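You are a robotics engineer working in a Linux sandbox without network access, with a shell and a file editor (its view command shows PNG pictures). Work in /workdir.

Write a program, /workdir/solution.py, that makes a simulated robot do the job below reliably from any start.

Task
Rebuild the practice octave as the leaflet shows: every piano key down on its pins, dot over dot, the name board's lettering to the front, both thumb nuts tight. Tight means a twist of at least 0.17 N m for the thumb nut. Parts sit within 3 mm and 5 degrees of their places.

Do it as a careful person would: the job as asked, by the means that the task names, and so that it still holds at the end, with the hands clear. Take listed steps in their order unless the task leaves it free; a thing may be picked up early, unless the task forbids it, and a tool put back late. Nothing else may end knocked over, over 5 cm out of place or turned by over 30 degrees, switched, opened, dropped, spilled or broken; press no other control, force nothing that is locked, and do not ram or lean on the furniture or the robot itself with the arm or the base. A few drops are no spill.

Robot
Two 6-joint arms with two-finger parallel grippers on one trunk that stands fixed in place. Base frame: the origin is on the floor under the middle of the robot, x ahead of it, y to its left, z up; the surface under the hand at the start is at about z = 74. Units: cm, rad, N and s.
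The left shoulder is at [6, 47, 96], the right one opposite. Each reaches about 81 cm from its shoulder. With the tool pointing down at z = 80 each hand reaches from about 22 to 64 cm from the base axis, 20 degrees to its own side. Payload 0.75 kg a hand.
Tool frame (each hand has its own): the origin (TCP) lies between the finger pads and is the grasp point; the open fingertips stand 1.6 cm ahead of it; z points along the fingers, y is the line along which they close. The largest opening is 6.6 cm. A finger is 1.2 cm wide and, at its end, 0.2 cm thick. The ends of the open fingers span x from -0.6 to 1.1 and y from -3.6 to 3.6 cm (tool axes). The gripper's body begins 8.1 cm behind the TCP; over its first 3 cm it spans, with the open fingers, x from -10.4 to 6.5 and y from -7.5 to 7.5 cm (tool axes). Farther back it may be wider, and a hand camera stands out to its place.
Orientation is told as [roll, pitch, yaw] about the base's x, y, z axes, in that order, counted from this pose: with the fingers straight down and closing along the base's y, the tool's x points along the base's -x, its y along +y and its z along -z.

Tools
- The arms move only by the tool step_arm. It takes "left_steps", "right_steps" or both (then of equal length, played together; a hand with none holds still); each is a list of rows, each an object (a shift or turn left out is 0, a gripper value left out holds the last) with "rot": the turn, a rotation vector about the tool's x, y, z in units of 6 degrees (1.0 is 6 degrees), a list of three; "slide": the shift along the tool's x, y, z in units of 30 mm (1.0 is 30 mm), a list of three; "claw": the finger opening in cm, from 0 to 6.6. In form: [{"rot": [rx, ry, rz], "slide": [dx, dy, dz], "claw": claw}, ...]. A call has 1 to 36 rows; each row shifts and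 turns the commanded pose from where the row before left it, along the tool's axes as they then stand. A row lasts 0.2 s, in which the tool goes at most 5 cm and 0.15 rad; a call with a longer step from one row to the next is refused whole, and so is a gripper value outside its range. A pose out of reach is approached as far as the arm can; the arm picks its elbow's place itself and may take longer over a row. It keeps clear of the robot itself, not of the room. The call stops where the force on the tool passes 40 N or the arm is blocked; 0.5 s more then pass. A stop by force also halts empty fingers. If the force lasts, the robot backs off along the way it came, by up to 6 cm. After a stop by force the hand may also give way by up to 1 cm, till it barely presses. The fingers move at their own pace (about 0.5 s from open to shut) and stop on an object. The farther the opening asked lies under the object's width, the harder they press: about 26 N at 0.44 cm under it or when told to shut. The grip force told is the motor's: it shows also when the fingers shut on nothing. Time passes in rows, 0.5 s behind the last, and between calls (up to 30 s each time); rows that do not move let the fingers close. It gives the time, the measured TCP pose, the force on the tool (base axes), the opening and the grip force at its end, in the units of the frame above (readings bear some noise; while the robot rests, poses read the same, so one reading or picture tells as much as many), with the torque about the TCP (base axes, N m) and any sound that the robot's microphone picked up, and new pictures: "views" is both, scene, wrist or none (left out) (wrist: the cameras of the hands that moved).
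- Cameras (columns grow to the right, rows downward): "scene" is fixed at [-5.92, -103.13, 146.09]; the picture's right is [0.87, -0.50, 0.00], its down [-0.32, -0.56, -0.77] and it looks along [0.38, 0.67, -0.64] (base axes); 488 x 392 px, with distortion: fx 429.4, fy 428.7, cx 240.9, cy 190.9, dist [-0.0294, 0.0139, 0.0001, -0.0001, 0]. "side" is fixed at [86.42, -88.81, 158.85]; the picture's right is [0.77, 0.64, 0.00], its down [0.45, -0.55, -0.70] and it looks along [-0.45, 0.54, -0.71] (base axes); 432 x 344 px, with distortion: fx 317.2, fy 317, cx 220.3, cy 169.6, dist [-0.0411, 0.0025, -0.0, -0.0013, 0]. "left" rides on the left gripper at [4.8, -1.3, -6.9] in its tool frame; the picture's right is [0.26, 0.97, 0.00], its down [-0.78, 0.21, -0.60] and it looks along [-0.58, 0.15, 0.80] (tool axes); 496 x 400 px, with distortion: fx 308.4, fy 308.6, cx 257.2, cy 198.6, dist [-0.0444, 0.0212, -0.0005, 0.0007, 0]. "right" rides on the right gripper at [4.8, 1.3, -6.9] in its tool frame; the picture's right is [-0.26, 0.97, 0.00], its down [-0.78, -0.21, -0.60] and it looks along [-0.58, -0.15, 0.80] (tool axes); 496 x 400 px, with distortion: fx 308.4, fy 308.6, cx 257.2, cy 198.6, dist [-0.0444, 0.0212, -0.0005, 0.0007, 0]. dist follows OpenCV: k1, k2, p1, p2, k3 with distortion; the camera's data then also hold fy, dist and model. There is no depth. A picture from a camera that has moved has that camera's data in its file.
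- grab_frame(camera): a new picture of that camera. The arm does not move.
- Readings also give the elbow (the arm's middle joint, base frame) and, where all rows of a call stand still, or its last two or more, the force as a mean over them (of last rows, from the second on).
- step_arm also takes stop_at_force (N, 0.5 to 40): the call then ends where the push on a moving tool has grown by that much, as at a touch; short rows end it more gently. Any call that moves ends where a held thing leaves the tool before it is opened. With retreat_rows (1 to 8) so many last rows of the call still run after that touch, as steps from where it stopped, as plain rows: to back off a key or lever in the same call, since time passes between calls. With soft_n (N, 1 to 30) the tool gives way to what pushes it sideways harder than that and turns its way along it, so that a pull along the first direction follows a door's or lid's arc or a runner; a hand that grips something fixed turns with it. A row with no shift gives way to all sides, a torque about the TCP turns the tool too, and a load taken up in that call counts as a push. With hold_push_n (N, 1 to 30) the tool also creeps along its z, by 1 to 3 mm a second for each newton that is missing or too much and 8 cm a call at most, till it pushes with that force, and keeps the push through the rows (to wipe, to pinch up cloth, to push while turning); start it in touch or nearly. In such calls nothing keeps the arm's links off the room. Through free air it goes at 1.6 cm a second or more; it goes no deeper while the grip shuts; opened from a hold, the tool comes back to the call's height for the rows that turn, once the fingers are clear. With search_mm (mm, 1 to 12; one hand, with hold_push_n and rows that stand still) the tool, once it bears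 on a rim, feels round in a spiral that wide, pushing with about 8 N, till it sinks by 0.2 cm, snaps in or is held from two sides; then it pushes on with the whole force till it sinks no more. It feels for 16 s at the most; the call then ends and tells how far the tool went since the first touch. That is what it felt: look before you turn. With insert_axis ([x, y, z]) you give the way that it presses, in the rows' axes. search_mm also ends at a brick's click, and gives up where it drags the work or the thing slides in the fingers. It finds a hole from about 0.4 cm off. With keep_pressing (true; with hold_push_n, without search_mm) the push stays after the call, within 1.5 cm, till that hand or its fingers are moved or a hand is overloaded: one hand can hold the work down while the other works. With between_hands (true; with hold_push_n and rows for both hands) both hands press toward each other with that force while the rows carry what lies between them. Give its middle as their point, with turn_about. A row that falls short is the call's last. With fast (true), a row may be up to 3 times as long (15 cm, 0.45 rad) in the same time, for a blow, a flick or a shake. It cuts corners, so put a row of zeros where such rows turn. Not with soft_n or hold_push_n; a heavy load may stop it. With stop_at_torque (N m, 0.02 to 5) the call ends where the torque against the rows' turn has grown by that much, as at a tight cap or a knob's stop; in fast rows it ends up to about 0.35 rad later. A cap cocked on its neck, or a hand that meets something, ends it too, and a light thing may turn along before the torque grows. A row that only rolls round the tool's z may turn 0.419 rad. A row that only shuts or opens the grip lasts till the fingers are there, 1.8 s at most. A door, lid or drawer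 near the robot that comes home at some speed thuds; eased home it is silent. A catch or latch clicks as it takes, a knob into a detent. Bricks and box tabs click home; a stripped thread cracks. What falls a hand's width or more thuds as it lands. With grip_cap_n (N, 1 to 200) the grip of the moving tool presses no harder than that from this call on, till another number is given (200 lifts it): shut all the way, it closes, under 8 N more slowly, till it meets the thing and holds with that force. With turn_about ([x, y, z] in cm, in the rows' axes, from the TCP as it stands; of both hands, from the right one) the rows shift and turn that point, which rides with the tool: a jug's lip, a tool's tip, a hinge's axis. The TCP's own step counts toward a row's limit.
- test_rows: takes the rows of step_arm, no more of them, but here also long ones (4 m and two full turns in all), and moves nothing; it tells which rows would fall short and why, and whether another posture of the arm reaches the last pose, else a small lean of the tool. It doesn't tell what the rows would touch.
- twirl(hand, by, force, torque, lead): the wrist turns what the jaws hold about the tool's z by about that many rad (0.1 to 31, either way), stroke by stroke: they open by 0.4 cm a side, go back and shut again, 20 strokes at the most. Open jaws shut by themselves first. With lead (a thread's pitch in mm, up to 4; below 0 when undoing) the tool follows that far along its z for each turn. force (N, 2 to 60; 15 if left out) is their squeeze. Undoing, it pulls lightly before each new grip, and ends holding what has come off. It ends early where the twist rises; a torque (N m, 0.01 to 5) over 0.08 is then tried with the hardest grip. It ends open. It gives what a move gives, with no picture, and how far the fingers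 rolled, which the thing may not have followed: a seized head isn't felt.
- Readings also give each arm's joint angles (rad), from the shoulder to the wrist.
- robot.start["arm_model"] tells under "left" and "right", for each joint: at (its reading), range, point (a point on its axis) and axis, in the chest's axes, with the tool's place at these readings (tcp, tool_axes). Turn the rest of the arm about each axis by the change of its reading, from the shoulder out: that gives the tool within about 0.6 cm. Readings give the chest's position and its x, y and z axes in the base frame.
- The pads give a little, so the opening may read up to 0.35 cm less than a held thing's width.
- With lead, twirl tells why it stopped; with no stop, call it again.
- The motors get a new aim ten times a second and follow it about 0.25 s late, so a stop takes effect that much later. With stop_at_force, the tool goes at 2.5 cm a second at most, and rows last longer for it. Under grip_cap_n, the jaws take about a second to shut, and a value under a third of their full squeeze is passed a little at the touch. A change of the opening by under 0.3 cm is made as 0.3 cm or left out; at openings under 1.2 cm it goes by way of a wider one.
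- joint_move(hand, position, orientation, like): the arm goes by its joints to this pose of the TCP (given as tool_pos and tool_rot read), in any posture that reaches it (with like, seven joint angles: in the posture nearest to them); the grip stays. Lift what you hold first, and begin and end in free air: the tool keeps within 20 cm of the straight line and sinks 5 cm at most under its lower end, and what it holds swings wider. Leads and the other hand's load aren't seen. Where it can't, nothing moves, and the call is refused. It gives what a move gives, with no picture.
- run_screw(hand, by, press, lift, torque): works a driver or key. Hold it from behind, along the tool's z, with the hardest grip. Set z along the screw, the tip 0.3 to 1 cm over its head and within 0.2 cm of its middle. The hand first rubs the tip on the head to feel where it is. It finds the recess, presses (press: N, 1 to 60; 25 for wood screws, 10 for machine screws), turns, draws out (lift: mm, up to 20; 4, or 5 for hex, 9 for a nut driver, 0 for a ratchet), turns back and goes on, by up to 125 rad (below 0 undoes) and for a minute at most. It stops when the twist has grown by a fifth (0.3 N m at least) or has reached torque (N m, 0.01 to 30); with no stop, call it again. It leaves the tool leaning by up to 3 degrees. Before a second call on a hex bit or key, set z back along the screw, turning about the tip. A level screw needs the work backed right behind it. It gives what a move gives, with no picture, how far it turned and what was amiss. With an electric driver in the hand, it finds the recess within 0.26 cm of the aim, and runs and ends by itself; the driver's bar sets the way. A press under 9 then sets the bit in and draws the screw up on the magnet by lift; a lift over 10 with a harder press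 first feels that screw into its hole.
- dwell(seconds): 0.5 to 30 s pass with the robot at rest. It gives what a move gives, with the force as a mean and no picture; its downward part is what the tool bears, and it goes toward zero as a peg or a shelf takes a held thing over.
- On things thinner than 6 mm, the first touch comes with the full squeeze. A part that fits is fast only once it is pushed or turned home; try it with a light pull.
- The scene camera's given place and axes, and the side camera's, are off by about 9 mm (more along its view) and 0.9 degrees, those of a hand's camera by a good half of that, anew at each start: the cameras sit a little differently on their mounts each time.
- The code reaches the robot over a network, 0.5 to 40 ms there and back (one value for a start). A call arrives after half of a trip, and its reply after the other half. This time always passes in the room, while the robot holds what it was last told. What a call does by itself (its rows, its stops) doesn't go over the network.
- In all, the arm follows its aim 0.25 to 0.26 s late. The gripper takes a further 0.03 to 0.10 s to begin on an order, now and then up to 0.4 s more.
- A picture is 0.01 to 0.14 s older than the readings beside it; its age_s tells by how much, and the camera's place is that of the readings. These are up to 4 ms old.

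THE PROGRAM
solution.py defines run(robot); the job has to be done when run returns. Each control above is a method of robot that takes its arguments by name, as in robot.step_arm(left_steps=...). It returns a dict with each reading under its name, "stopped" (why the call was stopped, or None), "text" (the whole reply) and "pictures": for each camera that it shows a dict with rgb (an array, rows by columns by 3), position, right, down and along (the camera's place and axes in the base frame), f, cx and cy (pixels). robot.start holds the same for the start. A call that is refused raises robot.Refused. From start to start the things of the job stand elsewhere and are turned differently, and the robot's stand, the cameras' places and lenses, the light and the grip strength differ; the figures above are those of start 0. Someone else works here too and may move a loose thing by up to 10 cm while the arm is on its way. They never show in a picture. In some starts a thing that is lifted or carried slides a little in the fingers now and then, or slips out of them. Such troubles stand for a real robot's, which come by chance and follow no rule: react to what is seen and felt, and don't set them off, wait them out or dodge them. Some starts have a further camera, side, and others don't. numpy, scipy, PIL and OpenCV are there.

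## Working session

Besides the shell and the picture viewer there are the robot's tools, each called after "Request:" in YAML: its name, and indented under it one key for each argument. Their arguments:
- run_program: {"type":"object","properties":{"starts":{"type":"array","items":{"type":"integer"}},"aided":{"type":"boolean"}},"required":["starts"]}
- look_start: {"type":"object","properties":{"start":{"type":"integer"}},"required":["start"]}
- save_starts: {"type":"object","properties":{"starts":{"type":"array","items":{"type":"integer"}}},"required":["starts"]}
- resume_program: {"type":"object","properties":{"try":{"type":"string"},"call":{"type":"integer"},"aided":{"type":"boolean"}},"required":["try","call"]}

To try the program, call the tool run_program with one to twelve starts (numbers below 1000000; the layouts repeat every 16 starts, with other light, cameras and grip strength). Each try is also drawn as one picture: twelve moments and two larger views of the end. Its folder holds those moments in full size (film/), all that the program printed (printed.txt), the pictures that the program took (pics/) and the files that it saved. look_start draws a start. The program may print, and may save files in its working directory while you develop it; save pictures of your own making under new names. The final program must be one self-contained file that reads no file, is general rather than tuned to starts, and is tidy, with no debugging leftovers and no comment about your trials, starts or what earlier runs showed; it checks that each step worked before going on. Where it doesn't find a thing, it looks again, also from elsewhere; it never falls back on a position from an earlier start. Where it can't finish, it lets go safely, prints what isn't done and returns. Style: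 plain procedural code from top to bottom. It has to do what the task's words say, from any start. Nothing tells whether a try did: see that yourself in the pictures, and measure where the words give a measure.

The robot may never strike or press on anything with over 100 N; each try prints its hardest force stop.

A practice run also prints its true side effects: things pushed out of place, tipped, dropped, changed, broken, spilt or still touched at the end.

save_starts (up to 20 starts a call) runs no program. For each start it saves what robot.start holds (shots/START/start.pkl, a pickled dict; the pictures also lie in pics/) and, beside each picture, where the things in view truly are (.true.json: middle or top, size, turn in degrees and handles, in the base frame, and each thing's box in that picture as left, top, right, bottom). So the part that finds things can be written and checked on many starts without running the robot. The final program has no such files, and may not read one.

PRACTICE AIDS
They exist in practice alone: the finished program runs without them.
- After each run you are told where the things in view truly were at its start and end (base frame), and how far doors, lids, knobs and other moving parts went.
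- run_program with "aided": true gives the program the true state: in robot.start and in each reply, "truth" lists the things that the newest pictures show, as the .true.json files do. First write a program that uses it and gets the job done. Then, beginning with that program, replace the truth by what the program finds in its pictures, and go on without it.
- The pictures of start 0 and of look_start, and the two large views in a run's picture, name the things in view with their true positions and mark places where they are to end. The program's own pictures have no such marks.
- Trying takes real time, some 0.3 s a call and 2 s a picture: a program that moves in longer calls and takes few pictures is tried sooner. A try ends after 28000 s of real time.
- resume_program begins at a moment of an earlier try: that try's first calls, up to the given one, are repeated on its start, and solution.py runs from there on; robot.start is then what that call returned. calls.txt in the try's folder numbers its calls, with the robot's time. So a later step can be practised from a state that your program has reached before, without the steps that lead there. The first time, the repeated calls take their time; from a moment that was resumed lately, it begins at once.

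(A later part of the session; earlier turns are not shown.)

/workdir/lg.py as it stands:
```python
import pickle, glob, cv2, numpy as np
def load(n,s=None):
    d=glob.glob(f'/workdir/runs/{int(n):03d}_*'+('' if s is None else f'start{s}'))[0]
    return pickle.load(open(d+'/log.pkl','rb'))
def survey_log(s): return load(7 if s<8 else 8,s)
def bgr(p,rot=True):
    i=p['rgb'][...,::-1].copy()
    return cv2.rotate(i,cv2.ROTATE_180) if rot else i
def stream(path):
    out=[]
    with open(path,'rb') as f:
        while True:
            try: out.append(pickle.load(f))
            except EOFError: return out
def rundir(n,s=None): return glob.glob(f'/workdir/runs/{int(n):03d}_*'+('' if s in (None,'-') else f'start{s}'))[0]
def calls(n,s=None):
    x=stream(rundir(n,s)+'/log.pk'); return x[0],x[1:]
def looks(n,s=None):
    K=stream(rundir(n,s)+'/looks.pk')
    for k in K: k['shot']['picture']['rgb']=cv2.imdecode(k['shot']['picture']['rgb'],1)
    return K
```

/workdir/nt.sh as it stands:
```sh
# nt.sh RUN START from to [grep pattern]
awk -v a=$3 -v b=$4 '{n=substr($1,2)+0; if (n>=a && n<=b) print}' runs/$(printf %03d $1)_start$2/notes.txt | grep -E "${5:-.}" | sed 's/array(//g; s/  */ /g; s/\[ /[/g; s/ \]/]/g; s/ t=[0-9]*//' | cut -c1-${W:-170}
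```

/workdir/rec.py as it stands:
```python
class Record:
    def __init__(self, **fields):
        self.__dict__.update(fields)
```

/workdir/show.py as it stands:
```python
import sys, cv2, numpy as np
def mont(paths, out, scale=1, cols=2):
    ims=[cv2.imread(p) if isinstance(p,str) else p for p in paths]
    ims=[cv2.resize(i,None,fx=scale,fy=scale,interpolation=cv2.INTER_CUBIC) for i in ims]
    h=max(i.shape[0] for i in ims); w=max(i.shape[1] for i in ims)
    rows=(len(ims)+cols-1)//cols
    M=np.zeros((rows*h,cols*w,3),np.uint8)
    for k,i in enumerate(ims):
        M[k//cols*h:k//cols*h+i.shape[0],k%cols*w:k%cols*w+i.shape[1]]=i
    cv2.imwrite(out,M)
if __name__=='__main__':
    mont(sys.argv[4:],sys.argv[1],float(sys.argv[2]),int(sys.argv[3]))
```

```bash
cd /workdir; cat src/k_fit.py main.py shim.py
```

```text
# ---------------------------------------------------------------- fitting the parts

LENGTHWISE = np.array([0.5, 0.03, 0.1, 0.004, 0.02, 0.006])
ON_PINS = np.array([0.06, 0.06, 0.5, 0.02, 0.04, 0.005])
PROBES = ((0, 0), (0, 0), (0.1, 0), (-0.1, 0), (0, 0.12), (0, -0.12), (0.2, 0), (-0.2, 0))
THREAD_PITCH, STROKE, TIGHT = 0.1, 2.3, 0.32  # cm a turn; rad each way; N m as read, the wrist's friction included


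def sidestep(bench, part):
    """A shift that keeps the part off its neighbours till it is down by its pins."""
    y = part.place[1, 3]
    shifts = {"cheek": (-0.8, 0.05 * y, 0), "strip": (-0.8, 0, 0), "white": (0, -0.04 * y, 0), "wide": (0, -0.04 * y, 0)}
    return bench.frame.pose[:3, :3] @ shifts.get(part.kind, (0, 0, 0))


def call_helper(bench, arm, part):
    """Brings the free hand's camera to where it sees an end of the long part that the arm holds over its place."""
    helper = other_arm(bench, arm)
    point = apply(bench.frame.pose, part.place[:3, 3] + (0, helper.sign * 8, part.entry))
    a = viewpoint(bench, helper, point, -helper.sign * 0.5, distance=20, slant=0.7)
    if a is None:
        return None
    travel(bench, helper, a, claw=6.6)
    return helper


def measure(bench, arm, helper):
    inspect(bench, arm)
    if helper:
        part = arm.held
        before = part.pose
        matches = look(bench, helper, {part: LENGTHWISE})
        note("helper", matches[part].overall, matches[part].share, matches[part].count, matches[bench.frame].overall, matches[bench.frame].count, untwist(inverse(before) @ part.pose), bench.shot.slack)


def fit(bench, arm, part, place):
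    """Threads the part that the arm holds onto its pins or into its slots, and lets it go."""
    def over(height, aside=0):
        return shifted(bench.frame.pose @ place, Z * height + aside) @ inverse(part.grip)

    aside = sidestep(bench, part)
    travel(bench, arm, drawn_in(arm, over(part.clear + 0.4, aside)))
    helper = call_helper(bench, arm, part) if part.kind in ("strip", "name", "rail") else None
    measure(bench, arm, helper)
    if part.clear > part.entry + 1:
        arrive(bench, arm, drawn_in(arm, over(part.clear, aside)), 0.25)
        arrive(bench, arm, drawn_in(arm, over(part.entry + 0.1, aside), 0.1), 0.25, pace=0.5)
        inspect(bench, arm)
    for probe in PROBES:
        aside = np.r_[probe, 0]
        arrive(bench, arm, over(part.entry, aside), 0.12, pace=0.5)
        measure(bench, arm, helper)
        if max(np.abs(gap(over(part.entry, aside) @ part.grip, part.pose)) * [1, 1, 0.4, 12, 12, 12]) > 0.1:
            arrive(bench, arm, over(part.entry, aside), 0.1)
        note("hover", gap(bench.frame.pose @ place, part.pose), bearing(bench, arm))
        for height in sorted({max(part.entry - 1.0, part.drop), part.drop}, reverse=True):
            move(bench, arm, over(height, aside), pace=0.12, free=False)
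            note("down", gap(bench.frame.pose @ place, part.pose), bench.reply[arm.side + "_contact_force"])
            if bearing(bench, arm) > TOUCH:
                break
        measure(bench, arm, helper)
        error = gap(bench.frame.pose @ place, part.pose)
        note("threaded", error, bench.reply[arm.side + "_contact_force"])
        if error[2] < part.drop + {"strip": 0.6, "nut": 0.25}.get(part.kind, 0.45) and norm(error[3:5]) < 0.04:
            break
        move(bench, arm, shifted(arm.pose, Z * (part.entry - error[2])), pace=0.3)
    else:
        raise Setback(f"the {part.name} does not go in")
    if part.kind == "nut":
        tighten(bench, arm, part)
    let_go(bench, arm, 0.4)
    move(bench, arm, drawn_in(arm, shifted(arm.pose, Z * 6)), pace=0.5)


def wound(arm, a, angle):
    """The tool pose a, rolled till the wrist's last joint has this angle."""
    return a @ twist(np.r_[0, 0, 0, Z * (angle - joints_for(arm, a)[0, 5])])


def tighten(bench, arm, nut):
    """Runs the nut that the arm holds down its stud stroke by stroke, and then turns it tight."""
    def grip_at(height, angle):
        return wound(arm, shifted(bench.frame.pose @ nut.place, Z * height) @ tool, angle)

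    tool, height = holds(nut)[0].tool, nut.drop - 0.1
    for stroke in range(16):
        lead = THREAD_PITCH * STROKE / np.pi
        ended = move(bench, arm, grip_at(height - lead, STROKE), pace=1.25, free=False, stop_at_torque=0.12)
        note("turned", arm.joints[5], bench.reply[arm.side + "_contact_force"], bench.reply[arm.side + "_moment"])
        if not ended and height < 0.2 and turn_tight(bench, arm):
            return
        let_go(bench, arm, 1.4)
        arrive(bench, arm, grip_at(height, -STROKE), 0.4, pace=1.25)
        nut.pose = shifted(bench.frame.pose @ nut.place, Z * (height - lead))
        match = look(bench, arm, {nut: np.array([0.03, 0.03, 0.2, 0.01, 0.01, 1e-3])})[nut]
        height = gap(bench.frame.pose @ nut.place, nut.pose)[2]
        note("nut", gap(bench.frame.pose @ nut.place, nut.pose), match.overall, match.share, match.count)
        if not match.good or (stroke > 2 and height > 0.55):
            lose(nut)
            raise Setback("the thumb nut does not take its thread")
        arrive(bench, arm, grip_at(height, -STROKE), 0.1)
        set_fingers(bench, arm, 0)
        arm.held, nut.holder, nut.grip = nut, arm, inverse(arm.pose) @ nut.pose
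    raise Setback("the thumb nut does not get tight")


def turn_tight(bench, arm):
    """Turns on in small steps; tells whether the twist got to where it should."""
    twists = [0.0]
    while min(twists[-2:]) < TIGHT and len(twists) < 14 and arm.joints[5] < 2.85:
        play(bench, arm, rows_to(arm, [arm.aim @ twist(np.r_[0, 0, 0, Z * 0.04])]) + [{}])
        twists.append(bench.reply[arm.side + "_moment"][2])
    note("tight", twists, arm.opening)
    return sorted(twists)[-2:][0] > TIGHT - 0.05


def seated(bench, arm, part):
    """Looks at the part from aslant and tells whether it sits in its place."""
    frame, middle = bench.frame, part.place[:3, 3]
    part.pose, part.base = frame.pose @ part.place, frame
    point = apply(frame.pose, middle + Z * 1.5 - X * 7 * (part.kind in KEYS))
    shots = view(bench, arm, point, 0.0, distance=19, slant=0.7)
    refine(shots, bench.things, {frame: lying(frame.pose, 0.2, 0.01)}, MEDIUM)
    match = refine(shots, bench.things, {part: ON_PINS}, MEDIUM)[part]
    heights = apply(inverse(frame.pose @ part.place) @ part.pose, [X * part.form.low[0], X * part.form.high[0]])[:, 2]
    note("checked", match.overall, match.share, match.count, gap(frame.pose @ part.place, part.pose), heights, untwist(frame.pose), [s.slack for s in shots])
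    part.pose = frame.pose @ part.place
    return True


def back_off(bench):
    """Lifts the hands off the work."""
    for arm in bench.arms:
        if arm.pose[2, 3] < 88:
            move(bench, arm, drawn_in(arm, shifted(arm.pose, Z * 5)), pace=0.5)


def install(bench, part):
    """Brings one part to its place, whatever happens to it on the way."""
    for attempt in range(10):
        checkpoint(bench)
        try:
            if attempt:
                back_off(bench)
            if part.holder:
                put_aside(bench, part.holder)
            if part.pose is None:
                seek(bench, part)
            plan = make_plan(bench, part)
            if plan is None:
                draw_near(bench, part)
                continue
            note("==", part.name, plan.arm.side, plan.cost, plan.hold.pitch, plan.hold.roll, plan.relay is not None)
            take(bench, plan.arm, part, plan.hold)
            if plan.relay is not None:
                set_down(bench, plan.arm, plan.relay)
                continue
            fit(bench, plan.arm, part, plan.place)
            if seated(bench, plan.arm, part):
                return
        except Setback as setback:
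            note("SETBACK", setback)
            print(setback)
            if "sight" in str(setback) or "get at" in str(setback): raise
    raise Setback(f"the {part.name} could not be fitted")


def run(robot):
    bench = set_up(robot)
    survey(bench)
    note([a.offsets for a in bench.arms], bench.frame.pose[:2, 3])
    for _ in range(0 if RESUME else 2):
        shift = frame_shift(bench)
        if shift.any(): clear_way(bench, shift); shift_frame(bench, shift)
    try:
        for part in bench.parts:
            if part.base is None:
                install(bench, part)
    except Setback as setback:
        print("STOP", setback)
    for a in bench.arms: make_way(bench, a)
    print(sum(p.base is not None for p in bench.parts))


import pickle as _pickle, traceback as _tb, time as _time, os as _os, sys as _sys
_sys.path.insert(0, '/workdir')
from rec import Record
np.set_printoptions(precision=3, suppress=True, linewidth=200)
_notes = open('notes.txt', 'w'); _L = None
def note(*a):
    print(f'[{_L.n} t={_L.t:.0f}]', *[round(float(x), 2) if isinstance(x, (float, np.floating)) else x for x in a], file=_notes, flush=True)
class _Log:
    def __init__(s, robot):
        s.r = robot; s.start = robot.start; s.Refused = robot.Refused; s.log = []; s.tag = ''; s.bench = None; s.n = 0; s.t = 0; s.looks = []; s.out = open('log.pk', 'wb')
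        _pickle.dump(robot.start, s.out)
    def __getattr__(s, name):
        f = getattr(s.r, name)
        def g(**k):
            t = _time.time(); r = f(**k); s.t = r.get('time_s', s.t); s.n += 1
            _pickle.dump(dict(n=s.n, name=name, args=k, r={**r, 'pictures': {}}, tag=s.tag, real=(t, _time.time())), s.out); s.out.flush()
            extra = [l for l in r['text'].split('\n') if not l.startswith(('left_', 'right_', 'chest', 'time_s', 'left joints', 'right joints', 'truth'))]
            if extra: note('   !', *extra)
            return r
        return g
def _thing(t): return dict(pose=t.pose, grip=getattr(t, 'grip', None), held=t.holder.side if t.holder else None, fitted=t.base is not None, place=t.place)
def _keep(bench, shot, before, spreads):
    d = dict(vars(shot)); d['arm'] = {k: v for k, v in vars(shot.arm).items() if k != 'held'}; d.pop('fingers')
    p = dict(d['picture']); p['rgb'] = cv2.imencode('.jpg', p['rgb'], [cv2.IMWRITE_JPEG_QUALITY, 97, cv2.IMWRITE_JPEG_SAMPLING_FACTOR, cv2.IMWRITE_JPEG_SAMPLING_FACTOR_444])[1]; d['picture'] = p
    with open('looks.pk', 'ab') as f:
        _pickle.dump(dict(n=shot.n, shot=d, before=before, spreads={bench.things.index(t): v for t, v in spreads.items() if t in bench.things},
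                          things=[_thing(t) for t in bench.things], truth=bench.reply.get('truth')), f)
_refine, _snap, _pending = refine, snap, []
def _flush(bench):
    for shot, before in _pending: _keep(bench, shot, before, {})
    _pending.clear()
def snap(bench, arm):
    shot = _snap(bench, arm); shot.n = _L.n
    _pending.append((shot, [(t.pose, getattr(t, 'grip', None)) for t in bench.things]))
    return shot
_play = play
def play(bench, *a, **k):
    _flush(bench); _L.bench = bench
    return _play(bench, *a, **k)
def checkpoint(bench):
    state = dict(n=_L.n, things=[dict(fitted=t.base is not None, **{k: v for k, v in vars(t).items() if k not in ('form', 'holder', 'base', 'holds') and k not in KINDS['nut']}) for t in bench.things],
                 arms=[{k: v for k, v in vars(a).items() if k != 'held'} for a in bench.arms], held=[bench.things.index(a.held) if a.held else None for a in bench.arms],
                 backdrop=bench.backdrop.astype(np.float16))
    _pickle.dump(state, open(f'state_{_L.n}.pkl', 'wb')); note('checkpoint')
if RESUME:
    def set_up(robot):
        state = _pickle.load(open(RESUME, 'rb')); _L.n = state['n']
        bench = Record(robot=robot, arms=[Record(**a, held=None) for a in state['arms']], parts=make_parts(), frame=make_part("frame", "fixed", frame_solids()),
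                       platform=make_platform(), backdrop=state['backdrop'].astype(float))
        bench.things = [bench.frame, bench.platform, *bench.parts]
        for t, d in zip(bench.things, state['things']):
            d.pop('place'); t.base = bench.frame if d.pop('fitted') else None
            vars(t).update(d)
        for a, n in zip(bench.arms, state['held']):
            if n is not None: a.held = bench.things[n]; a.held.holder = a
        read_arms(bench, robot.start)
        return bench
    def survey(bench): pass
_run = run
def run(robot):
    global _L
    _L = _Log(robot)
    try: _run(_L)
    except Exception: _tb.print_exc(); note(_tb.format_exc())
    if _pending: _flush(_L.bench)
    note('cpu', _time.process_time())
```

```bash
cd /workdir; for s in 17 20 21 28 30 31; do echo "--- s$s"; grep -n "== thumb nut\|SETBACK" runs/017_start$s/notes.txt | tail -n 8 | cut -c1-110; done; cat calls.py lk.py | head -80
```

```text
--- s17
264:[461 t=862] SETBACK the hand met something
381:[675 t=1253] == thumb nut right 0.0 0 0 False
394:[697 t=1292] SETBACK the thumb nut does not take its thread
396:[759 t=1408] SETBACK the thumb nut is not in sight
--- s20
151:[296 t=518] SETBACK the pink key is not where it was
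352:[636 t=1127] == thumb nut right 2.7 -0.6 0 True
360:[652 t=1154] == thumb nut left 0.0 0 0 False
392:[742 t=1382] == thumb nut right 0.0 0 0 False
410:[767 t=1427] SETBACK the thumb nut does not take its thread
412:[829 t=1545] SETBACK the thumb nut is not in sight
--- s21
251:[447 t=815] SETBACK no free way for the hand
378:[648 t=1170] == thumb nut right 2.63 -0.6 0 True
386:[664 t=1195] == thumb nut right 0.0 0 0 False
418:[721 t=1290] SETBACK the thumb nut does not take its thread
420:[783 t=1409] SETBACK the thumb nut is not in sight
--- s28
76:[173 t=322] SETBACK no free way for the hand
320:[594 t=1057] == thumb nut right 5.64 -0.1 0 True
328:[610 t=1086] == thumb nut left 0.0 0 0 False
360:[691 t=1302] == thumb nut right 1.5 -0.1 0 True
368:[709 t=1330] == thumb nut right 0.0 0 0 False
381:[728 t=1367] SETBACK the thumb nut does not take its thread
383:[790 t=1484] SETBACK the thumb nut is not in sight
--- s30
444:[851 t=1549] == thumb nut right 0.0 0 0 False
450:[863 t=1567] SETBACK the hand met something
454:[870 t=1578] == thumb nut right 0.0 0 0 False
460:[884 t=1597] SETBACK the hand met something
464:[891 t=1608] == thumb nut right 0.0 0 0 False
470:[903 t=1625] SETBACK the hand met something
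474:[911 t=1637] == thumb nut right 0.0 0 0 False
480:[926 t=1658] SETBACK the hand met something
--- s31
63:[136 t=260] SETBACK the green key is not where it was
325:[561 t=1017] == thumb nut right 0.0 0 0 False
348:[596 t=1079] SETBACK the thumb nut does not take its thread
350:[658 t=1196] SETBACK the thumb nut is not in sight
import sys; from lg import *
np.set_printoptions(precision=3,suppress=True,linewidth=200)
s,L=calls(sys.argv[1],sys.argv[2])
for e in L:
    n=e['n']
    if not int(sys.argv[3])<=n<=int(sys.argv[4]): continue
    r=e['r']; side=[k for k in ('left','right') if k+'_steps' in e['args'] or e['args'].get('hand')==k][0]
    rows=e['args'].get(side+'_steps',[]); sl=sum((np.array(x.get('slide',[0,0,0]))*3 for x in rows),np.zeros(3))
    extra=[l for l in r['text'].split('\n') if not l.startswith(('left_','right_','chest','time_s','left joints','right joints'))]
    print(n,e['name'][:5],side[0],len(rows),sl.round(2),r[side+'_tool_pos'],r[side+'_tool_rot'],'F',r[side+'_contact_force'],'M',r[side+'_moment'],r[side+'_grip_width'],*( [r[side+'_joint angles']] if len(sys.argv)>5 else []),*extra)
# lk.py RUN START "indices" scale cols [plain] : overlays of the logged looks -> tmp/a.png
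from dev import *
from lg import looks
def rebuild(lk,before=False):
    shot=Record(**lk['shot']); shot.arm=Record(**lk['shot']['arm']); shot.fingers=finger_mask(shot.opening)
    if not hasattr(shot,'other'): shot.other=(6.6,pose((0,0,500)))
    things=[make_part('frame','fixed',frame_solids()),make_platform(),*make_parts()]
    for t,d,b in zip(things,lk['things'],lk['before']):
        t.pose,t.grip,t.base=d['pose'],d['grip'],things[0] if d['fitted'] else None
        if before: t.pose,t.grip=b
        t.holder=shot.arm if d['held']==shot.arm.side else (Record() if d['held'] else None)
    return shot,things
if __name__=='__main__':
    K=looks(sys.argv[1],sys.argv[2]); ims=[]
    ns=[k['n'] for k in K]
    for n in eval(sys.argv[3]):
        k=K[ns.index(n)] if n in ns else K[int(np.argmin(np.abs(np.array(ns)-n)))]
        shot,things=rebuild(k); sc=float(sys.argv[4])
        im=cv2.resize(bgr(shot.picture),None,fx=2,fy=2,interpolation=cv2.INTER_CUBIC) if len(sys.argv)>6 else shot_overlay(shot,things,2)
        cv2.putText(im,str(k['n']),(5,35),0,1.2,(0,255,255),2); ims.append(im)
    mont(ims,'/workdir/tmp/a.png',sc/2,int(sys.argv[5]))
```

```bash
cd /workdir; W=200 ./nt.sh 17 17 675 700; echo; W=200 ./nt.sh 17 20 742 770; echo; W=200 ./nt.sh 17 28 709 730
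```

```text
[675] checked 0.55 0.03 164.0 [0.016 0.001 -0.223 -0.011 0.011 0.002] [-0.09 -0.356] [26.595 -16.014 74.001 0. -0. 0.017] [[0.085, -0.013, 0.144, -0.003, 0.009, -0.003])]
[675] checkpoint
[675] == thumb nut right 0.0 0 0 False
[677] sight thumb nut right 0.57 0.53 97.0 [-0.041 -0.197 -0. -0. -0. 0.] [-0.077 0.079 -0.036 -0. -0.001 -0.]
[679] sight thumb nut right 0.55 0.53 117.0 [-0.039 0.129 -0. -0. -0. -0.] [-0.015 0.032 -0.025 -0. -0. -0.]
[681] gripped 2.23 [-0.071 0.062 -0.069 0.001 0.001 0.001]
[683] inspect 0.52 0.52 102.0 0.0 0.0 [0.182 -0.007 -0.03 0.001 -0.009 -0.] [-0.1 0.108 -0.015 -0.001 -0.001 -0.]
[685] inspect 0.4 0.37 103.0 0.2 669.0 [0.01 -0.002 -0.007 -0. -0.003 -0.] [0.185 -0.165 -0.021 0.005 -0.001 0.002]
[687] inspect 0.42 0.4 102.0 0.09 620.0 [-0.005 0.003 0.008 -0. 0. -0.] [0.106 -0.135 -0.175 0.002 0.003 -0.001]
[691] hover [-0.101 -0.039 0.905 -0.003 0.002 -0.002] -1.4
[692] down [0.026 0.043 0.342 0.001 0.001 -0.] [10.7, 11.0, 0.2]
[693] inspect 0.38 0.35 102.0 0.07 631.0 [0.014 -0.003 -0.018 0.001 -0.002 -0.] [0.135 -0.065 -0.154 0.001 0.003 -0.002]
[693] threaded [0.16 0.074 0.325 0.001 -0.003 -0.] [11.9, 10.9, -0.5]
[694] turned 2.29 [5.8, 5.5, -0.9] [-0.14, 0.05, 0.0]
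[697] nut [0.002 0.001 0.309 0. -0. -0.] 0.06 0.04 123.0
[697] SETBACK the thumb nut does not take its thread
[697] checkpoint

[742] checked 0.55 0.55 80.0 [-0.015 0.025 -0.001 -0.002 -0.017 0.] [-0.022 0.02] [26.404 -5.324 74. -0. -0. 0.008] [[-0.044, 0.032, 0.13 , 0.002, -0.004, -0.001])]
[742] checkpoint
[742] == thumb nut right 0.0 0 0 False
[745] sight thumb nut right 0.58 0.53 97.0 [-0.018 0.009 0. -0. -0. -0.004] [-0.001 -0.01 0.018 0.001 0. -0.]
[747] sight thumb nut right 0.54 0.5 117.0 [-0.064 0.01 0. 0. 0. -0.002] [0.002 -0.055 0.089 0. 0. -0.]
[749] gripped 2.22 [-0.007 0.008 -0.118 -0.002 -0.001 -0.]
[751] inspect 0.53 0.52 104.0 0.0 0.0 [0.157 0.006 -0.021 -0.001 -0.008 -0.] [0. 0. 0. 0. 0. 0.]
[753] inspect 0.43 0.4 102.0 0.58 422.0 [-0.013 0.005 0.014 -0. 0.002 -0.] [-0.05 0.064 0.157 0.003 0.002 0.005]
[755] inspect 0.43 0.41 104.0 0.59 392.0 [0.048 -0.01 -0.046 0. -0.009 -0.] [-0.089 0.061 0.145 0.003 0.002 0.005]
[756] hover [-0.004 0.067 1.478 -0. -0.002 0.002] -2.0
[757] down [0.05 0.022 0.837 0.007 -0.006 -0.] [-3.7, -2.0, -1.1]
[758] inspect 0.52 0.51 105.0 0.6 377.0 [-0.035 0.007 0.036 -0. 0.006 -0.] [-0.098 0.044 0.142 0.003 0.001 0.005]
[758] threaded [-0.002 0.028 0.874 0.006 0. -0.001] [-2.4, -2.5, -1.4]
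[761] inspect 0.42 0.42 104.0 0.61 385.0 [0.013 -0.003 -0.01 -0. -0.003 -0.] [-0.084 0.048 0.123 0.002 0.001 0.006]
[761] hover [-0.012 0.041 1.376 -0.001 -0.006 -0.002] -0.4
[762] down [0.013 -0.054 0.587 0.004 -0. -0.002] [-4.2, -3.2, -4.4]
[763] inspect 0.56 0.55 104.0 0.57 365.0 [0.082 -0.009 -0.056 -0. -0.019 -0.] [-0.042 0.078 0.156 0.002 0.001 0.006]
[763] threaded [0.116 -0.05 0.541 0.004 -0.017 -0.002] [-4.6, -4.2, -2.3]
[764] turned 2.33 [2.3, 2.1, -3.7] [-0.07, 0.11, 0.11]
[767] nut [0.005 -0.006 0.487 0.001 0.002 -0.] 0.12 0.12 131.0
[767] SETBACK the thumb nut does not take its thread
[767] checkpoint

[709] == thumb nut right 0.0 0 0 False
[711] sight thumb nut right 0.52 0.49 106.0 [-0.008 -0.022 0. -0. 0. 0.001] [0.001 -0.034 0.041 0.001 0. 0.]
[714] sight thumb nut right 0.48 0.41 132.0 [0.012 0.034 0. -0. 0. 0.004] [0. -0.034 0.055 0.001 -0. 0.]
[716] gripped 2.37 [-0.067 -0.137 0.103 -0.004 0.001 0.004]
[718] inspect 0.45 0.44 132.0 0.0 0.0 [0.088 0.001 -0.048 0.001 -0.021 -0.] [0. 0. 0. 0. 0. 0.]
[720] inspect 0.27 0.25 134.0 0.54 325.0 [-0.001 -0.001 -0.002 0. 0.001 -0.] [-0.037 -0.085 -0.007 0.002 0.002 0.002]
[722] inspect 0.28 0.27 130.0 0.53 293.0 [-0.015 0.002 0.015 -0. 0.004 -0.] [0.005 -0.109 0.026 0.003 -0. 0.001]
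[722] hover [0.075 -0.017 1.338 -0.001 0.004 -0.003] -0.3
[723] down [0.05 0.037 0.49 -0.005 -0.001 0.004] [-1.8, -2.6, 0.4]
[724] inspect 0.5 0.49 130.0 0.45 269.0 [0.029 -0.004 -0.025 0. -0.015 -0.] [-0.021 -0.093 0.017 0.001 -0.001 -0.001]
[724] threaded [0.08 0.03 0.502 -0.004 -0.016 0.004] [-4.0, -3.2, -1.9]
[725] turned 2.21 [-0.7, -2.2, 3.5] [0.13, 0.21, 0.03]
[728] nut [0. 0.009 0.534 -0. 0.001 0.] 0.15 0.14 148.0
[728] SETBACK the thumb nut does not take its thread
[728] checkpoint
```

```bash
cd /workdir; python lk.py 17 20 "[763,767]" 1.2 2; cp tmp/a.png tmp/a1.png; python lk.py 17 28 "[724,728]" 1.2 2; cp tmp/a.png tmp/a2.png;  python lk.py 17 17 "[675,693,697]" 1.0 3; cp tmp/a.png tmp/a3.png; python -c "
from show import mont
import cv2
mont([cv2.imread('tmp/a1.png'),cv2.imread('tmp/a2.png')],'tmp/a.png',1,1)"
```

```text
(no output)
```

View /workdir/tmp/a.png

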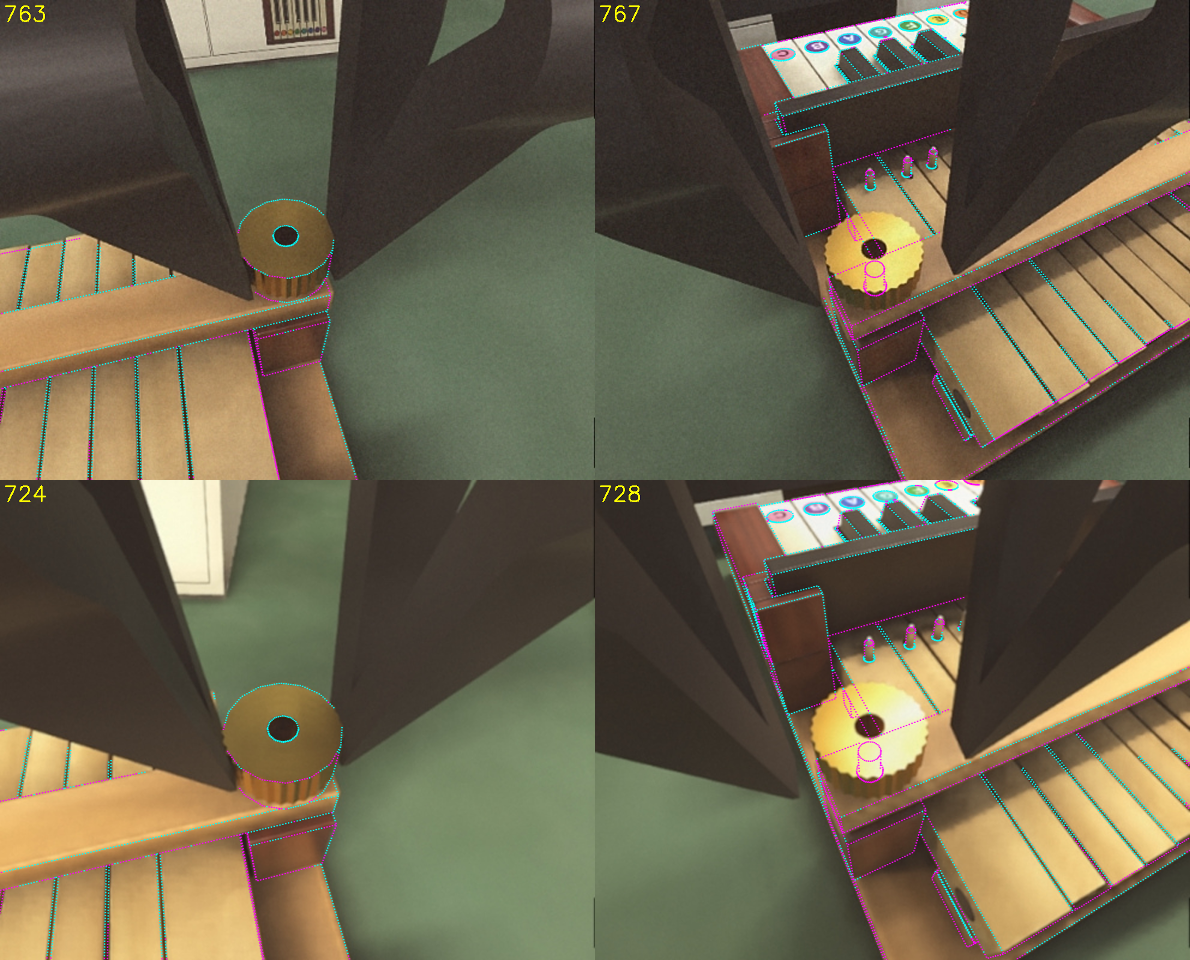

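View /workdir/tmp/a3.png

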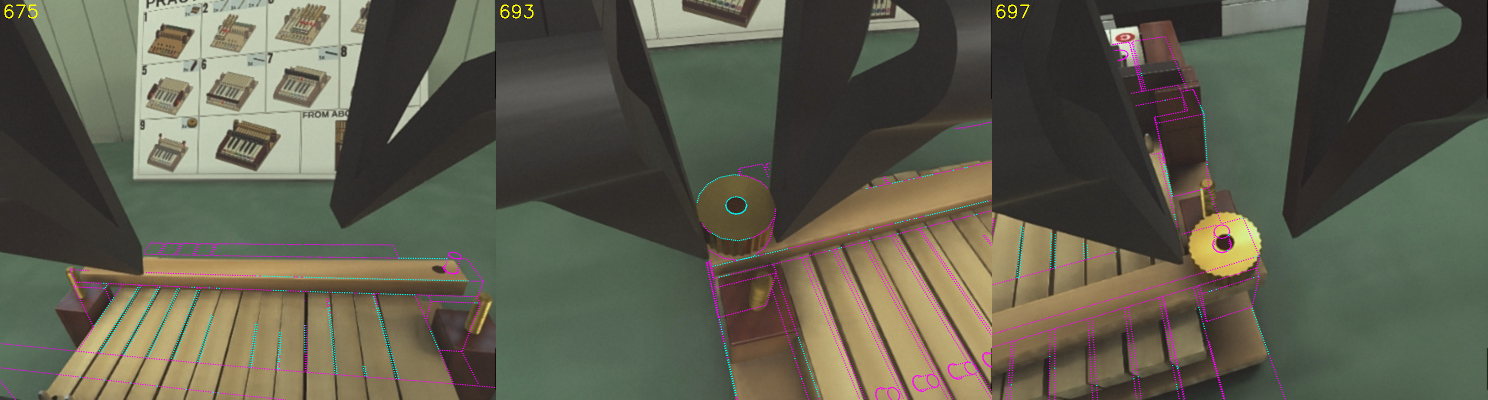

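```bash
cd /workdir; W=150 ./nt.sh 17 17 625 675; echo; W=150 ./nt.sh 17 21 664 722 "nut|threaded|turned|!|SETB"; echo; W=150 ./nt.sh 17 31 561 597 "nut|threaded|turned|!|SETB"; echo; W=150 ./nt.sh 17 30 700 865 "==|nut|threaded|turned|!|SETB"
```

```text
[635] found rail [61.012 -16.777 74. 0. -0. -1.45] [3.661 0.479 -0. 0. 0. -0.044]
[635] == rail right 2.66 0 0.15 True
[637] sight rail right 0.57 0.57 109.0 [-0.068 -0.177 0. -0. -0. 0.007] [-0.056 0.156 -0.007 -0.001 0.002 -0.005]
[639] sight rail right 0.63 0.64 135.0 [-0.15 0.184 0. 0. 0. -0.006] [-0.189 0.07 0.013 -0.002 -0.002 -0.001]
[641] gripped 1.69 [0.056 0.034 0.147 0.003 -0.002 0.001]
[643] GUESSES [0.515 0.742 0.728]
[643] inspect 0.74 0.72 136.0 0.03 195.0 [0.216 -0.071 0.033 -0.076 0.01 -0.003] [-0.018 -0.005 -0.075 -0.001 0. -0.001]
[645] inspect 0.79 0.72 133.0 0.02 153.0 [-0.257 0.018 0.123 -0.001 -0.001 0.] [-0.045 -0.037 -0.01 0. -0.001 0.001]
[647] set down [-0.124 -0.008 0.025 0. 0.001 -0.002] -1.0
[649] checkpoint
[650] == rail right 0.0 0 0 False
[652] sight rail right 0.74 0.75 162.0 [0.157 0.053 0. -0. -0. 0.002] [0.025 0.05 0.094 -0.001 0.001 -0.]
[655] sight rail right 0.58 0.57 197.0 [-0.136 0.002 0. -0. 0. -0.] [-0.007 0.02 0.026 -0.001 0.001 0.]
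[657] gripped 1.68 [-0.009 -0.046 -0.028 -0. 0.003 -0.002]
[659] inspect 0.53 0.53 168.0 0.02 182.0 [0.083 0.027 0.002 0.002 0.002 -0.] [-0.068 0.093 -0.191 -0.002 -0.002 -0.002]
[662] inspect 0.5 0.47 125.0 0.04 605.0 [0.181 -0.015 -0.068 0.002 0.003 0.] [0.024 -0.011 0.006 0. 0. -0.001]
[663] helper 0.51 0.54 117.0 0.14 519.0 [0.745 -0.004 -0.072 -0. -0. 0.003] [0.436 -0.024 0.001 0.001 0.011 0.001]
[665] inspect 0.43 0.39 128.0 0.04 623.0 [-0.422 -0.021 0.018 0.001 0.008 -0.003] [0.021 0.049 -0.102 -0. 0.001 0.]
[666] helper 0.62 0.63 108.0 0.14 517.0 [0.444 -0.037 -0.018 -0.003 -0.006 0.001] [0.453 -0.033 0.028 0.001 0.01 0.001]
[666] hover [-0.071 -0.023 2.66 -0.004 0.005 -0.003] -2.5
[667] down [0.153 0.151 1.523 0.002 -0.006 -0.001] [7.5, 5.3, -0.6]
[668] down [0.007 0.046 0.149 -0.003 0.003 -0.002] [-4.3, -2.9, -1.3]
[669] inspect 0.34 0.31 116.0 0.03 763.0 [-0.268 -0.005 0.036 0.001 0.008 -0.003] [-0.014 0.002 -0.042 0. 0. -0.]
[670] helper 0.54 0.48 94.0 0.15 430.0 [0.247 -0.002 0.06 -0. -0.011 -0.] [0.443 -0.002 -0.038 0.002 0.009 0.001]
[670] threaded [0.173 0.097 0.154 0.002 -0.002 -0.005] [3.7, 2.9, -0.6]
[675] checked 0.55 0.03 164.0 [0.016 0.001 -0.223 -0.011 0.011 0.002] [-0.09 -0.356] [26.595 -16.014 74.001 0. -0. 0.017] [[0.085, -0.013, 0.144, -0.0
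[675] checkpoint
[675] == thumb nut right 0.0 0 0 False

[664] == thumb nut right 0.0 0 0 False
[666] sight thumb nut right 0.58 0.56 96.0 [0.163 0.076 0. -0. -0. 0.] [-0.025 -0.03 0.047 0.001 -0. -0.]
[668] sight thumb nut right 0.55 0.5 120.0 [-0.009 0.011 0. -0. -0. 0.001] [0.001 -0.097 0.132 0.001 0. 0.]
[681] threaded [0.246 0.164 1.484 0.005 -0.046 0.002] [-12.2, -11.2, 0.2]
[689] ! right hand out of reach, approached as far as the arm can: row 1 (row 1: joint 2 at its end (1 is at the shoulder); short by 1.0 cm and 0.017 
[693] threaded [-0.248 -0.179 1.333 0.01 0.001 0.001] [-4.9, -3.9, 1.0]
[698] ! right hand out of reach, approached as far as the arm can: row 2 (row 2: joint 2 at its end (1 is at the shoulder); short by 1.1 cm and 0.017 
[705] threaded [-0.167 -0.312 0.872 0.002 -0.008 -0.005] [-5.7, -5.5, 1.0]
[710] ! right hand out of reach, approached as far as the arm can: row 1 (row 1: joint 2 at its end (1 is at the shoulder); short by 0.3 cm and 0.0 ra
[717] threaded [-3.639 -3.036 -0.519 0.003 -0. -0.007] [0.0, -0.7, -0.4]
[718] turned 2.31 [-6.6, 3.5, 0.8] [-0.25, 0.33, -0.04]
[721] nut [-0. 0.003 0.449 -0.001 -0. -0.] 0.06 0.06 142.0
[721] SETBACK the thumb nut does not take its thread

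[561] == thumb nut right 0.0 0 0 False
[563] sight thumb nut right 0.53 0.51 98.0 [-0.003 0.031 0. -0. 0. 0.002] [0.03 -0.064 0.03 0.001 0. -0.]
[565] sight thumb nut right 0.51 0.45 128.0 [0.017 0.011 0. -0. 0. 0.003] [-0.003 -0.072 0.099 0.001 -0. 0.]
[577] threaded [0.028 0.125 0.884 0.006 -0.016 -0.001] [0.1, 0.4, 1.3]
[586] threaded [0.042 -0.042 0.416 -0.003 -0.04 0.001] [11.5, 14.0, 0.5]
[592] threaded [0.039 -0.028 0.599 -0.004 -0.039 -0.] [-6.1, -5.8, -2.1]
[593] turned 2.34 [-8.9, -7.4, -4.4] [0.34, 0.04, 0.04]
[596] nut [0.004 -0.013 0.507 0.002 0.002 -0.] 0.13 0.14 136.0
[596] SETBACK the thumb nut does not take its thread

[703] ! right hand out of reach, approached as far as the arm can: row 3 (row 3: joint 2 at its end (1 is at the shoulder); short by 0.3 cm and 0.0 ra
[704] threaded [-0.77 -0.645 0.764 0.003 -0.016 -0.004] [3.3, 2.2, 3.8]
[705] turned 2.38 [-10.7, -9.7, 4.8] [-0.17, 0.09, -0.01]
[708] nut [-0.001 -0.009 0.498 0.001 0.003 -0.] 0.17 0.18 137.0
[708] SETBACK the thumb nut does not take its thread
[770] found thumb nut [61.743 -46.219 74. 0. -0. -1.485] [15.006 -41.84 -7.295 -0.003 -0.002 -1.477]
[770] == thumb nut right 0.0 0 0 False
[773] sight thumb nut right 0.49 0.38 74.0 [0.006 0.12 0. -0. -0. 0.003] [0.144 -0.034 0.013 0.001 0.001 0.001]
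[775] sight thumb nut right 0.54 0.5 110.0 [0.144 -0.075 0. 0. -0. 0.] [0.097 0.01 0.173 -0. 0.001 0.]
[782] SETBACK the hand met something
[790] == thumb nut right 0.0 0 0 False
[792] sight thumb nut right 0.57 0.53 102.0 [-0.339 0.025 0. -0. -0. 0.001] [-0.197 -0.239 -0.117 0.002 0.006 -0.009]
[794] sight thumb nut right 0.52 0.45 124.0 [0.169 -0.047 0. -0. -0. 0.002] [-0.102 -0.148 0.012 0.001 0. -0.001]
[804] SETBACK the hand met something
[811] == thumb nut right 0.0 0 0 False
[813] sight thumb nut right 0.57 0.54 98.0 [-0.125 0.028 0. 0. -0. 0.] [-0.042 -0.045 0.019 0.007 0.012 -0.007]
[816] sight thumb nut right 0.52 0.45 127.0 [0.133 -0.078 0. -0. -0. -0.004] [0.037 0.015 0.13 0.005 0.003 -0.008]
[823] SETBACK the hand met something
[830] == thumb nut right 0.0 0 0 False
[832] sight thumb nut right 0.56 0.53 100.0 [-0.182 0.079 0. -0. -0. 0.002] [0.035 -0.11 -0.093 0.007 0.007 -0.008]
[834] sight thumb nut right 0.51 0.44 129.0 [0.235 -0.111 0. -0. -0. 0.] [0.024 0.026 0.111 0.004 0.002 -0.007]
[843] SETBACK the hand met something
[851] == thumb nut right 0.0 0 0 False
[853] sight thumb nut right 0.57 0.52 102.0 [-0.095 -0.003 -0. -0. -0. 0.003] [-0.038 -0.038 0.103 0.008 0.01 -0.007]
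[855] sight thumb nut right 0.52 0.45 129.0 [0.139 -0.033 0. -0. -0. -0.001] [0.043 0.026 0.128 0.004 0.003 -0.007]
[863] SETBACK the hand met something
```

```bash
cd /workdir; python - <<'E'
from lg import *
s,L=calls(17,21)
print(s['arm_model']['right']['range'])
E
python calls.py 17 21 676 690 j | cut -c1-260; W=130 ./nt.sh 17 17 440 626 "==|checked|SETB|draw|found|helper" 
```

```text
[[-3.05433, 3.05433], [-1.81514, 1.22173], [0.0, 0.0], [0.03491, 3.10669], [-3.05433, 3.05433], [-1.8326, 2.19911], [-3.05433, 3.05433]]
676 step_ r 4 [ 0.04 -0.02  0.25] [47.01, -4.5, 84.33] [-0.019, -0.014, -0.01] F [9.1, 10.4, 1.3] M [-0.14, 0.15, -0.02] 2.24 [0.812, 1.072, 0.0, 0.529, -0.023, 1.546, 0.82]
677 step_ r 1 [0. 0. 0.] [47.01, -4.5, 84.32] [-0.019, -0.014, -0.01] F [9.8, 9.2, 1.2] M [-0.12, 0.18, -0.03] 2.24 [0.812, 1.072, 0.0, 0.529, -0.023, 1.546, 0.82]
678 step_ r 4 [ 0.2  -0.06 -0.17] [46.94, -4.43, 84.78] [-0.023, 0.028, -0.016] F [4.5, 4.8, 0.5] M [-0.11, 0.13, 0.02] 2.24 [0.803, 1.155, 0.0, 0.346, 0.007, 1.676, 0.819]
679 step_ r 4 [ 0.04 -0.05  0.22] [46.86, -4.53, 84.47] [-0.022, 0.031, -0.016] F [-7.5, -7.2, -1.7] M [0.16, -0.12, 0.02] 2.24 [0.801, 1.141, 0.0, 0.386, 0.009, 1.655, 0.817]
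680 step_ r 6 [-0.   -0.01  0.85] [47.04, -4.42, 84.31] [-0.018, 0.026, -0.012] F [-12.3, -12.3, 0.7] M [0.1, -0.19, 0.01] 2.24 [0.801, 1.147, 0.0, 0.38, 0.007, 1.648, 0.813]
681 step_ r 1 [0. 0. 0.] [47.09, -4.38, 84.47] [-0.016, 0.024, -0.012] F [-12.2, -11.2, 0.2] M [0.11, -0.17, -0.07] 2.24 [0.801, 1.15, 0.0, 0.368, 0.007, 1.655, 0.813]
682 step_ r 4 [-0.21  0.14 -0.83] [47.05, -4.45, 83.76] [-0.021, 0.026, -0.013] F [10.3, 10.3, -0.5] M [-0.13, 0.21, 0.02] 2.24 [0.801, 1.147, 0.0, 0.394, 0.005, 1.632, 0.813]
683 step_ r 4 [ 0.39 -0.33 -0.42] [46.75, -4.76, 84.52] [-0.019, 0.072, -0.019] F [3.2, 2.8, -1.6] M [-0.15, 0.18, 0.04] 2.24 [0.791, 1.21, 0.0, 0.246, 0.038, 1.749, 0.815]
684 step_ r 4 [ 0.01 -0.    0.05] [46.81, -4.76, 84.77] [-0.021, 0.066, -0.019] F [2.5, 1.2, -1.2] M [-0.17, 0.15, 0.0] 2.24 [0.791, 1.211, 0.0, 0.234, 0.035, 1.756, 0.813]
685 step_ r 4 [0.02 0.   0.29] [46.68, -4.84, 83.55] [-0.03, 0.079, -0.021] F [5.5, 5.0, -1.4] M [-0.11, 0.15, 0.03] 2.24 [0.791, 1.223, 0.0, 0.251, 0.037, 1.742, 0.815]
686 step_ r 4 [ 0.01  0.03 -0.65] [46.48, -4.83, 83.66] [-0.037, 0.079, -0.019] F [6.6, 6.3, -4.6] M [-0.15, 0.07, -0.04] 2.24 [0.794, 1.21, 0.0, 0.276, 0.033, 1.737, 0.817]
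687 step_ r 1 [0. 0. 0.] [46.46, -4.85, 83.58] [-0.037, 0.079, -0.021] F [9.0, 8.6, -3.4] M [-0.25, 0.1, -0.01] 2.24 [0.794, 1.203, 0.0, 0.291, 0.033, 1.728, 0.817]
688 step_ r 4 [ 0.07 -0.28 -0.23] [46.77, -4.95, 85.91] [0.0, 0.086, -0.016] F [-4.7, -3.0, -0.3] M [0.1, -0.18, 0.02] 2.24 [0.78, 1.185, 0.0, 0.253, 0.061, 1.765, 0.805]
689 step_ r 4 [-0.03 -0.1   1.71] [46.74, -5.1, 83.84] [-0.019, 0.096, -0.025] F [-1.1, -1.4, -0.1] M [0.1, -0.09, 0.0] 2.24 [0.78, 1.206, 0.0, 0.278, 0.058, 1.738, 0.81] right hand out of reach, approached as far as the arm can: row 1 (row 1: joint 2 at its e
690 step_ r 4 [ 0.07  0.01 -0.08] [46.7, -5.07, 84.2] [-0.019, 0.094, -0.026] F [-5.5, -5.6, 0.0] M [0.18, -0.12, 0.04] 2.24 [0.782, 1.208, 0.0, 0.264, 0.056, 1.751, 0.813]
[447] == cheek block left 0.0 0 0 False
[461] SETBACK the hand met something
[468] == cheek block right 0.0 0 0 False
[492] checked 0.34 0.34 141.0 [-0.014 0.004 -0.078 -0.006 -0.019 0.001] [-0.194 0.038] [26.638 -15.318 74. 0. -0. 0.001] [[0.046, 
[492] == cheek block right 0.0 0 0 False
[538] checked 0.4 0.41 104.0 [-0.01 -0.039 -0.085 0.011 -0.008 0.004] [-0.133 -0.037] [26.935 -15.761 74.001 0. -0. 0.028] [[0.155
[538] == front strip left 0.9 0.3 0 False
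[551] helper 0.61 0.59 84.0 0.54 955.0 [-0.299 0.043 0.479 -0. -0.046 0.005] [0.259 -0.071 0.249 -0.003 -0.004 -0.001]
[561] helper 0.53 0.54 81.0 0.59 838.0 [0.178 -0.012 -0.037 -0.001 0.014 -0.002] [0.157 -0.016 0.214 -0.002 -0.003 -0.001]
[569] helper 0.46 0.47 89.0 0.5 935.0 [0.09 0.008 0.065 -0. 0.002 0.] [0.154 -0.077 0.103 -0.001 -0.002 -0.001]
[574] checked 0.64 0.64 172.0 [-0.005 -0.057 -0.056 -0.006 0.005 -0.] [0.012 -0.123] [26.953 -15.782 74.001 0. -0. 0.032] [[-0.081
[574] == name board left 1.48 0 0 True
[592] == name board right 0.0 0 0 False
[605] helper 0.25 0.18 93.0 0.52 922.0 [-0.196 -0.024 0.193 -0.002 -0.018 0.] [-0.132 0.085 -0.052 0.002 -0.005 0.]
[608] helper 0.38 0.31 90.0 0.52 900.0 [-0.021 -0.018 0.257 0.001 0.001 -0.001] [-0.139 0.075 -0.05 0.001 -0.005 -0.]
[613] helper 0.51 0.33 66.0 0.53 817.0 [0.028 -0.024 0.311 0.001 0.011 0.] [-0.109 0.1 -0.069 0.002 -0.007 0.001]
[618] checked 0.61 0.53 147.0 [-0.002 -0.007 -0.012 -0.005 0.016 -0.] [0.032 -0.057] [27.051 -15.846 74.001 0. -0. 0.033] [[0.011,
[618] draw near rail right 0.7 9 [1.953] 0.46
```

```bash
cd /workdir; ls runs/017_start17 | grep -v state_ | head; W=150 ./nt.sh 17 17 618 636; python lk.py 17 17 "[618,620,625,627,629,631]" 0.8 3
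```

```text
calls.txt
film
film.png
log.pk
looks.pk
notes.txt
pics
printed.txt
solution.py
[618] checked 0.61 0.53 147.0 [-0.002 -0.007 -0.012 -0.005 0.016 -0.] [0.032 -0.057] [27.051 -15.846 74.001 0. -0. 0.033] [[0.011, 0.034, 0.211, -0. ,
[618] checkpoint
[618] draw near rail right 0.7 9 [1.953] 0.46
[620] sight rail right 0.64 0.51 183.0 [-0.132 0.312 0. 0. -0. -0.006] [-0.05 -0.036 0.029 0.003 -0.001 -0.]
[624] checkpoint
[635] found rail [61.012 -16.777 74. 0. -0. -1.45] [3.661 0.479 -0. 0. 0. -0.044]
[635] == rail right 2.66 0 0.15 True
```

View /workdir/tmp/a.png

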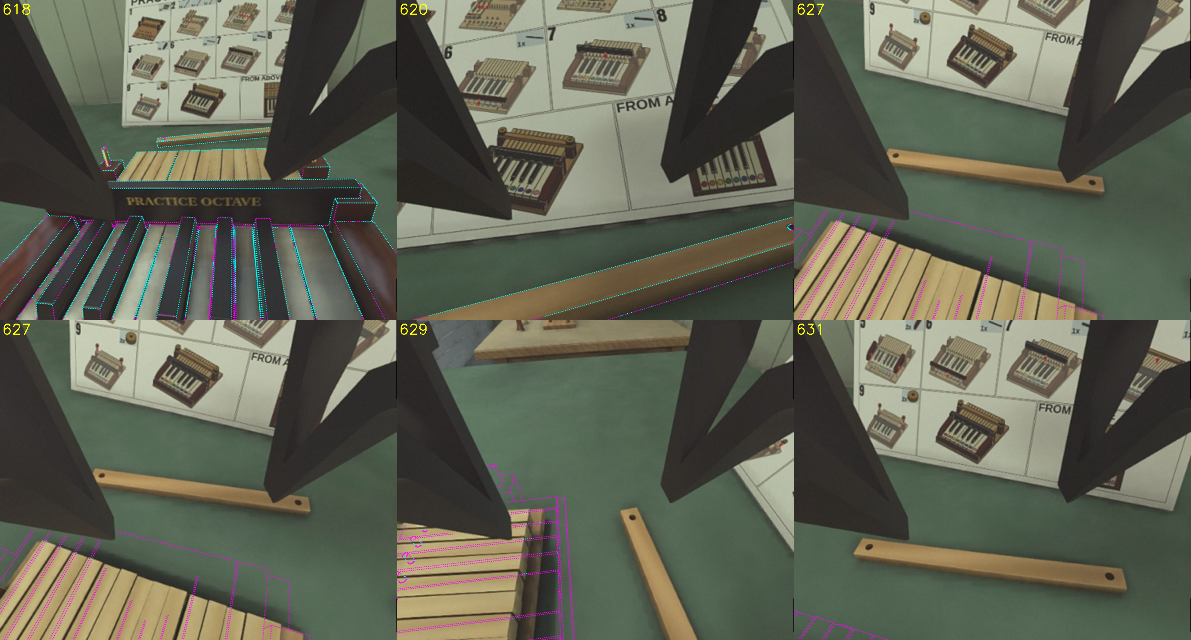

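```bash
cd /workdir; cat lg.py; python - <<'E'
from lg import *
import numpy as np
s,L=calls(17,16)
last={}
for e in L:
    if e['n']>240: break
    t=e['r'].get('truth')
    if not t: continue
    for o in t:
        name=o['name']; p=np.array(o.get('middle',o.get('top')))
        key=name
        if name in last and np.abs(last[name][1]-p).max()>0.6 and e['n']>195:
            print(e['n'],name,last[name][0],last[name][1],'->',p,o.get('turn_deg',o.get('turn')))
        last[name]=(e['n'],p)
print(t[0])
E
```

```text
import pickle, glob, cv2, numpy as np
def load(n,s=None):
    d=glob.glob(f'/workdir/runs/{int(n):03d}_*'+('' if s is None else f'start{s}'))[0]
    return pickle.load(open(d+'/log.pkl','rb'))
def survey_log(s): return load(7 if s<8 else 8,s)
def bgr(p,rot=True):
    i=p['rgb'][...,::-1].copy()
    return cv2.rotate(i,cv2.ROTATE_180) if rot else i
def stream(path):
    out=[]
    with open(path,'rb') as f:
        while True:
            try: out.append(pickle.load(f))
            except EOFError: return out
def rundir(n,s=None): return glob.glob(f'/workdir/runs/{int(n):03d}_*'+('' if s in (None,'-') else f'start{s}'))[0]
def calls(n,s=None):
    x=stream(rundir(n,s)+'/log.pk'); return x[0],x[1:]
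def looks(n,s=None):
    K=stream(rundir(n,s)+'/looks.pk')
    for k in K: k['shot']['picture']['rgb']=cv2.imdecode(k['shot']['picture']['rgb'],1)
    return KTraceback (most recent call last):
  File "<stdin>", line 12, in <module>
TypeError: unsupported operand type(s) for -: 'NoneType' and 'NoneType'
```

```bash
cd /workdir; python - <<'E'
from lg import *
import numpy as np
s,L=calls(17,16)
t=[e['r'].get('truth') for e in L if e['n']==219][0]
print(t[:3])
E
```

```text
[{'name': 'red dot piano key', 'centre': [36.2, -16.6, 77.8], 'size': [2.2, 26.0, 1.8], 'yaw': -90.0, 'tilt': 0, 'foot_top_z': [76.9, 78.7]}, {'name': 'orange dot piano key', 'centre': [36.2, -18.9, 77.8], 'size': [2.2, 26.0, 1.8], 'yaw': -90.0, 'tilt': 0, 'foot_top_z': [76.9, 78.7]}, {'name': 'yellow dot piano key', 'centre': [36.3, -21.3, 77.8], 'size': [2.2, 26.0, 1.8], 'yaw': -90.0, 'tilt': 0, 'foot_top_z': [76.9, 78.7]}]
```

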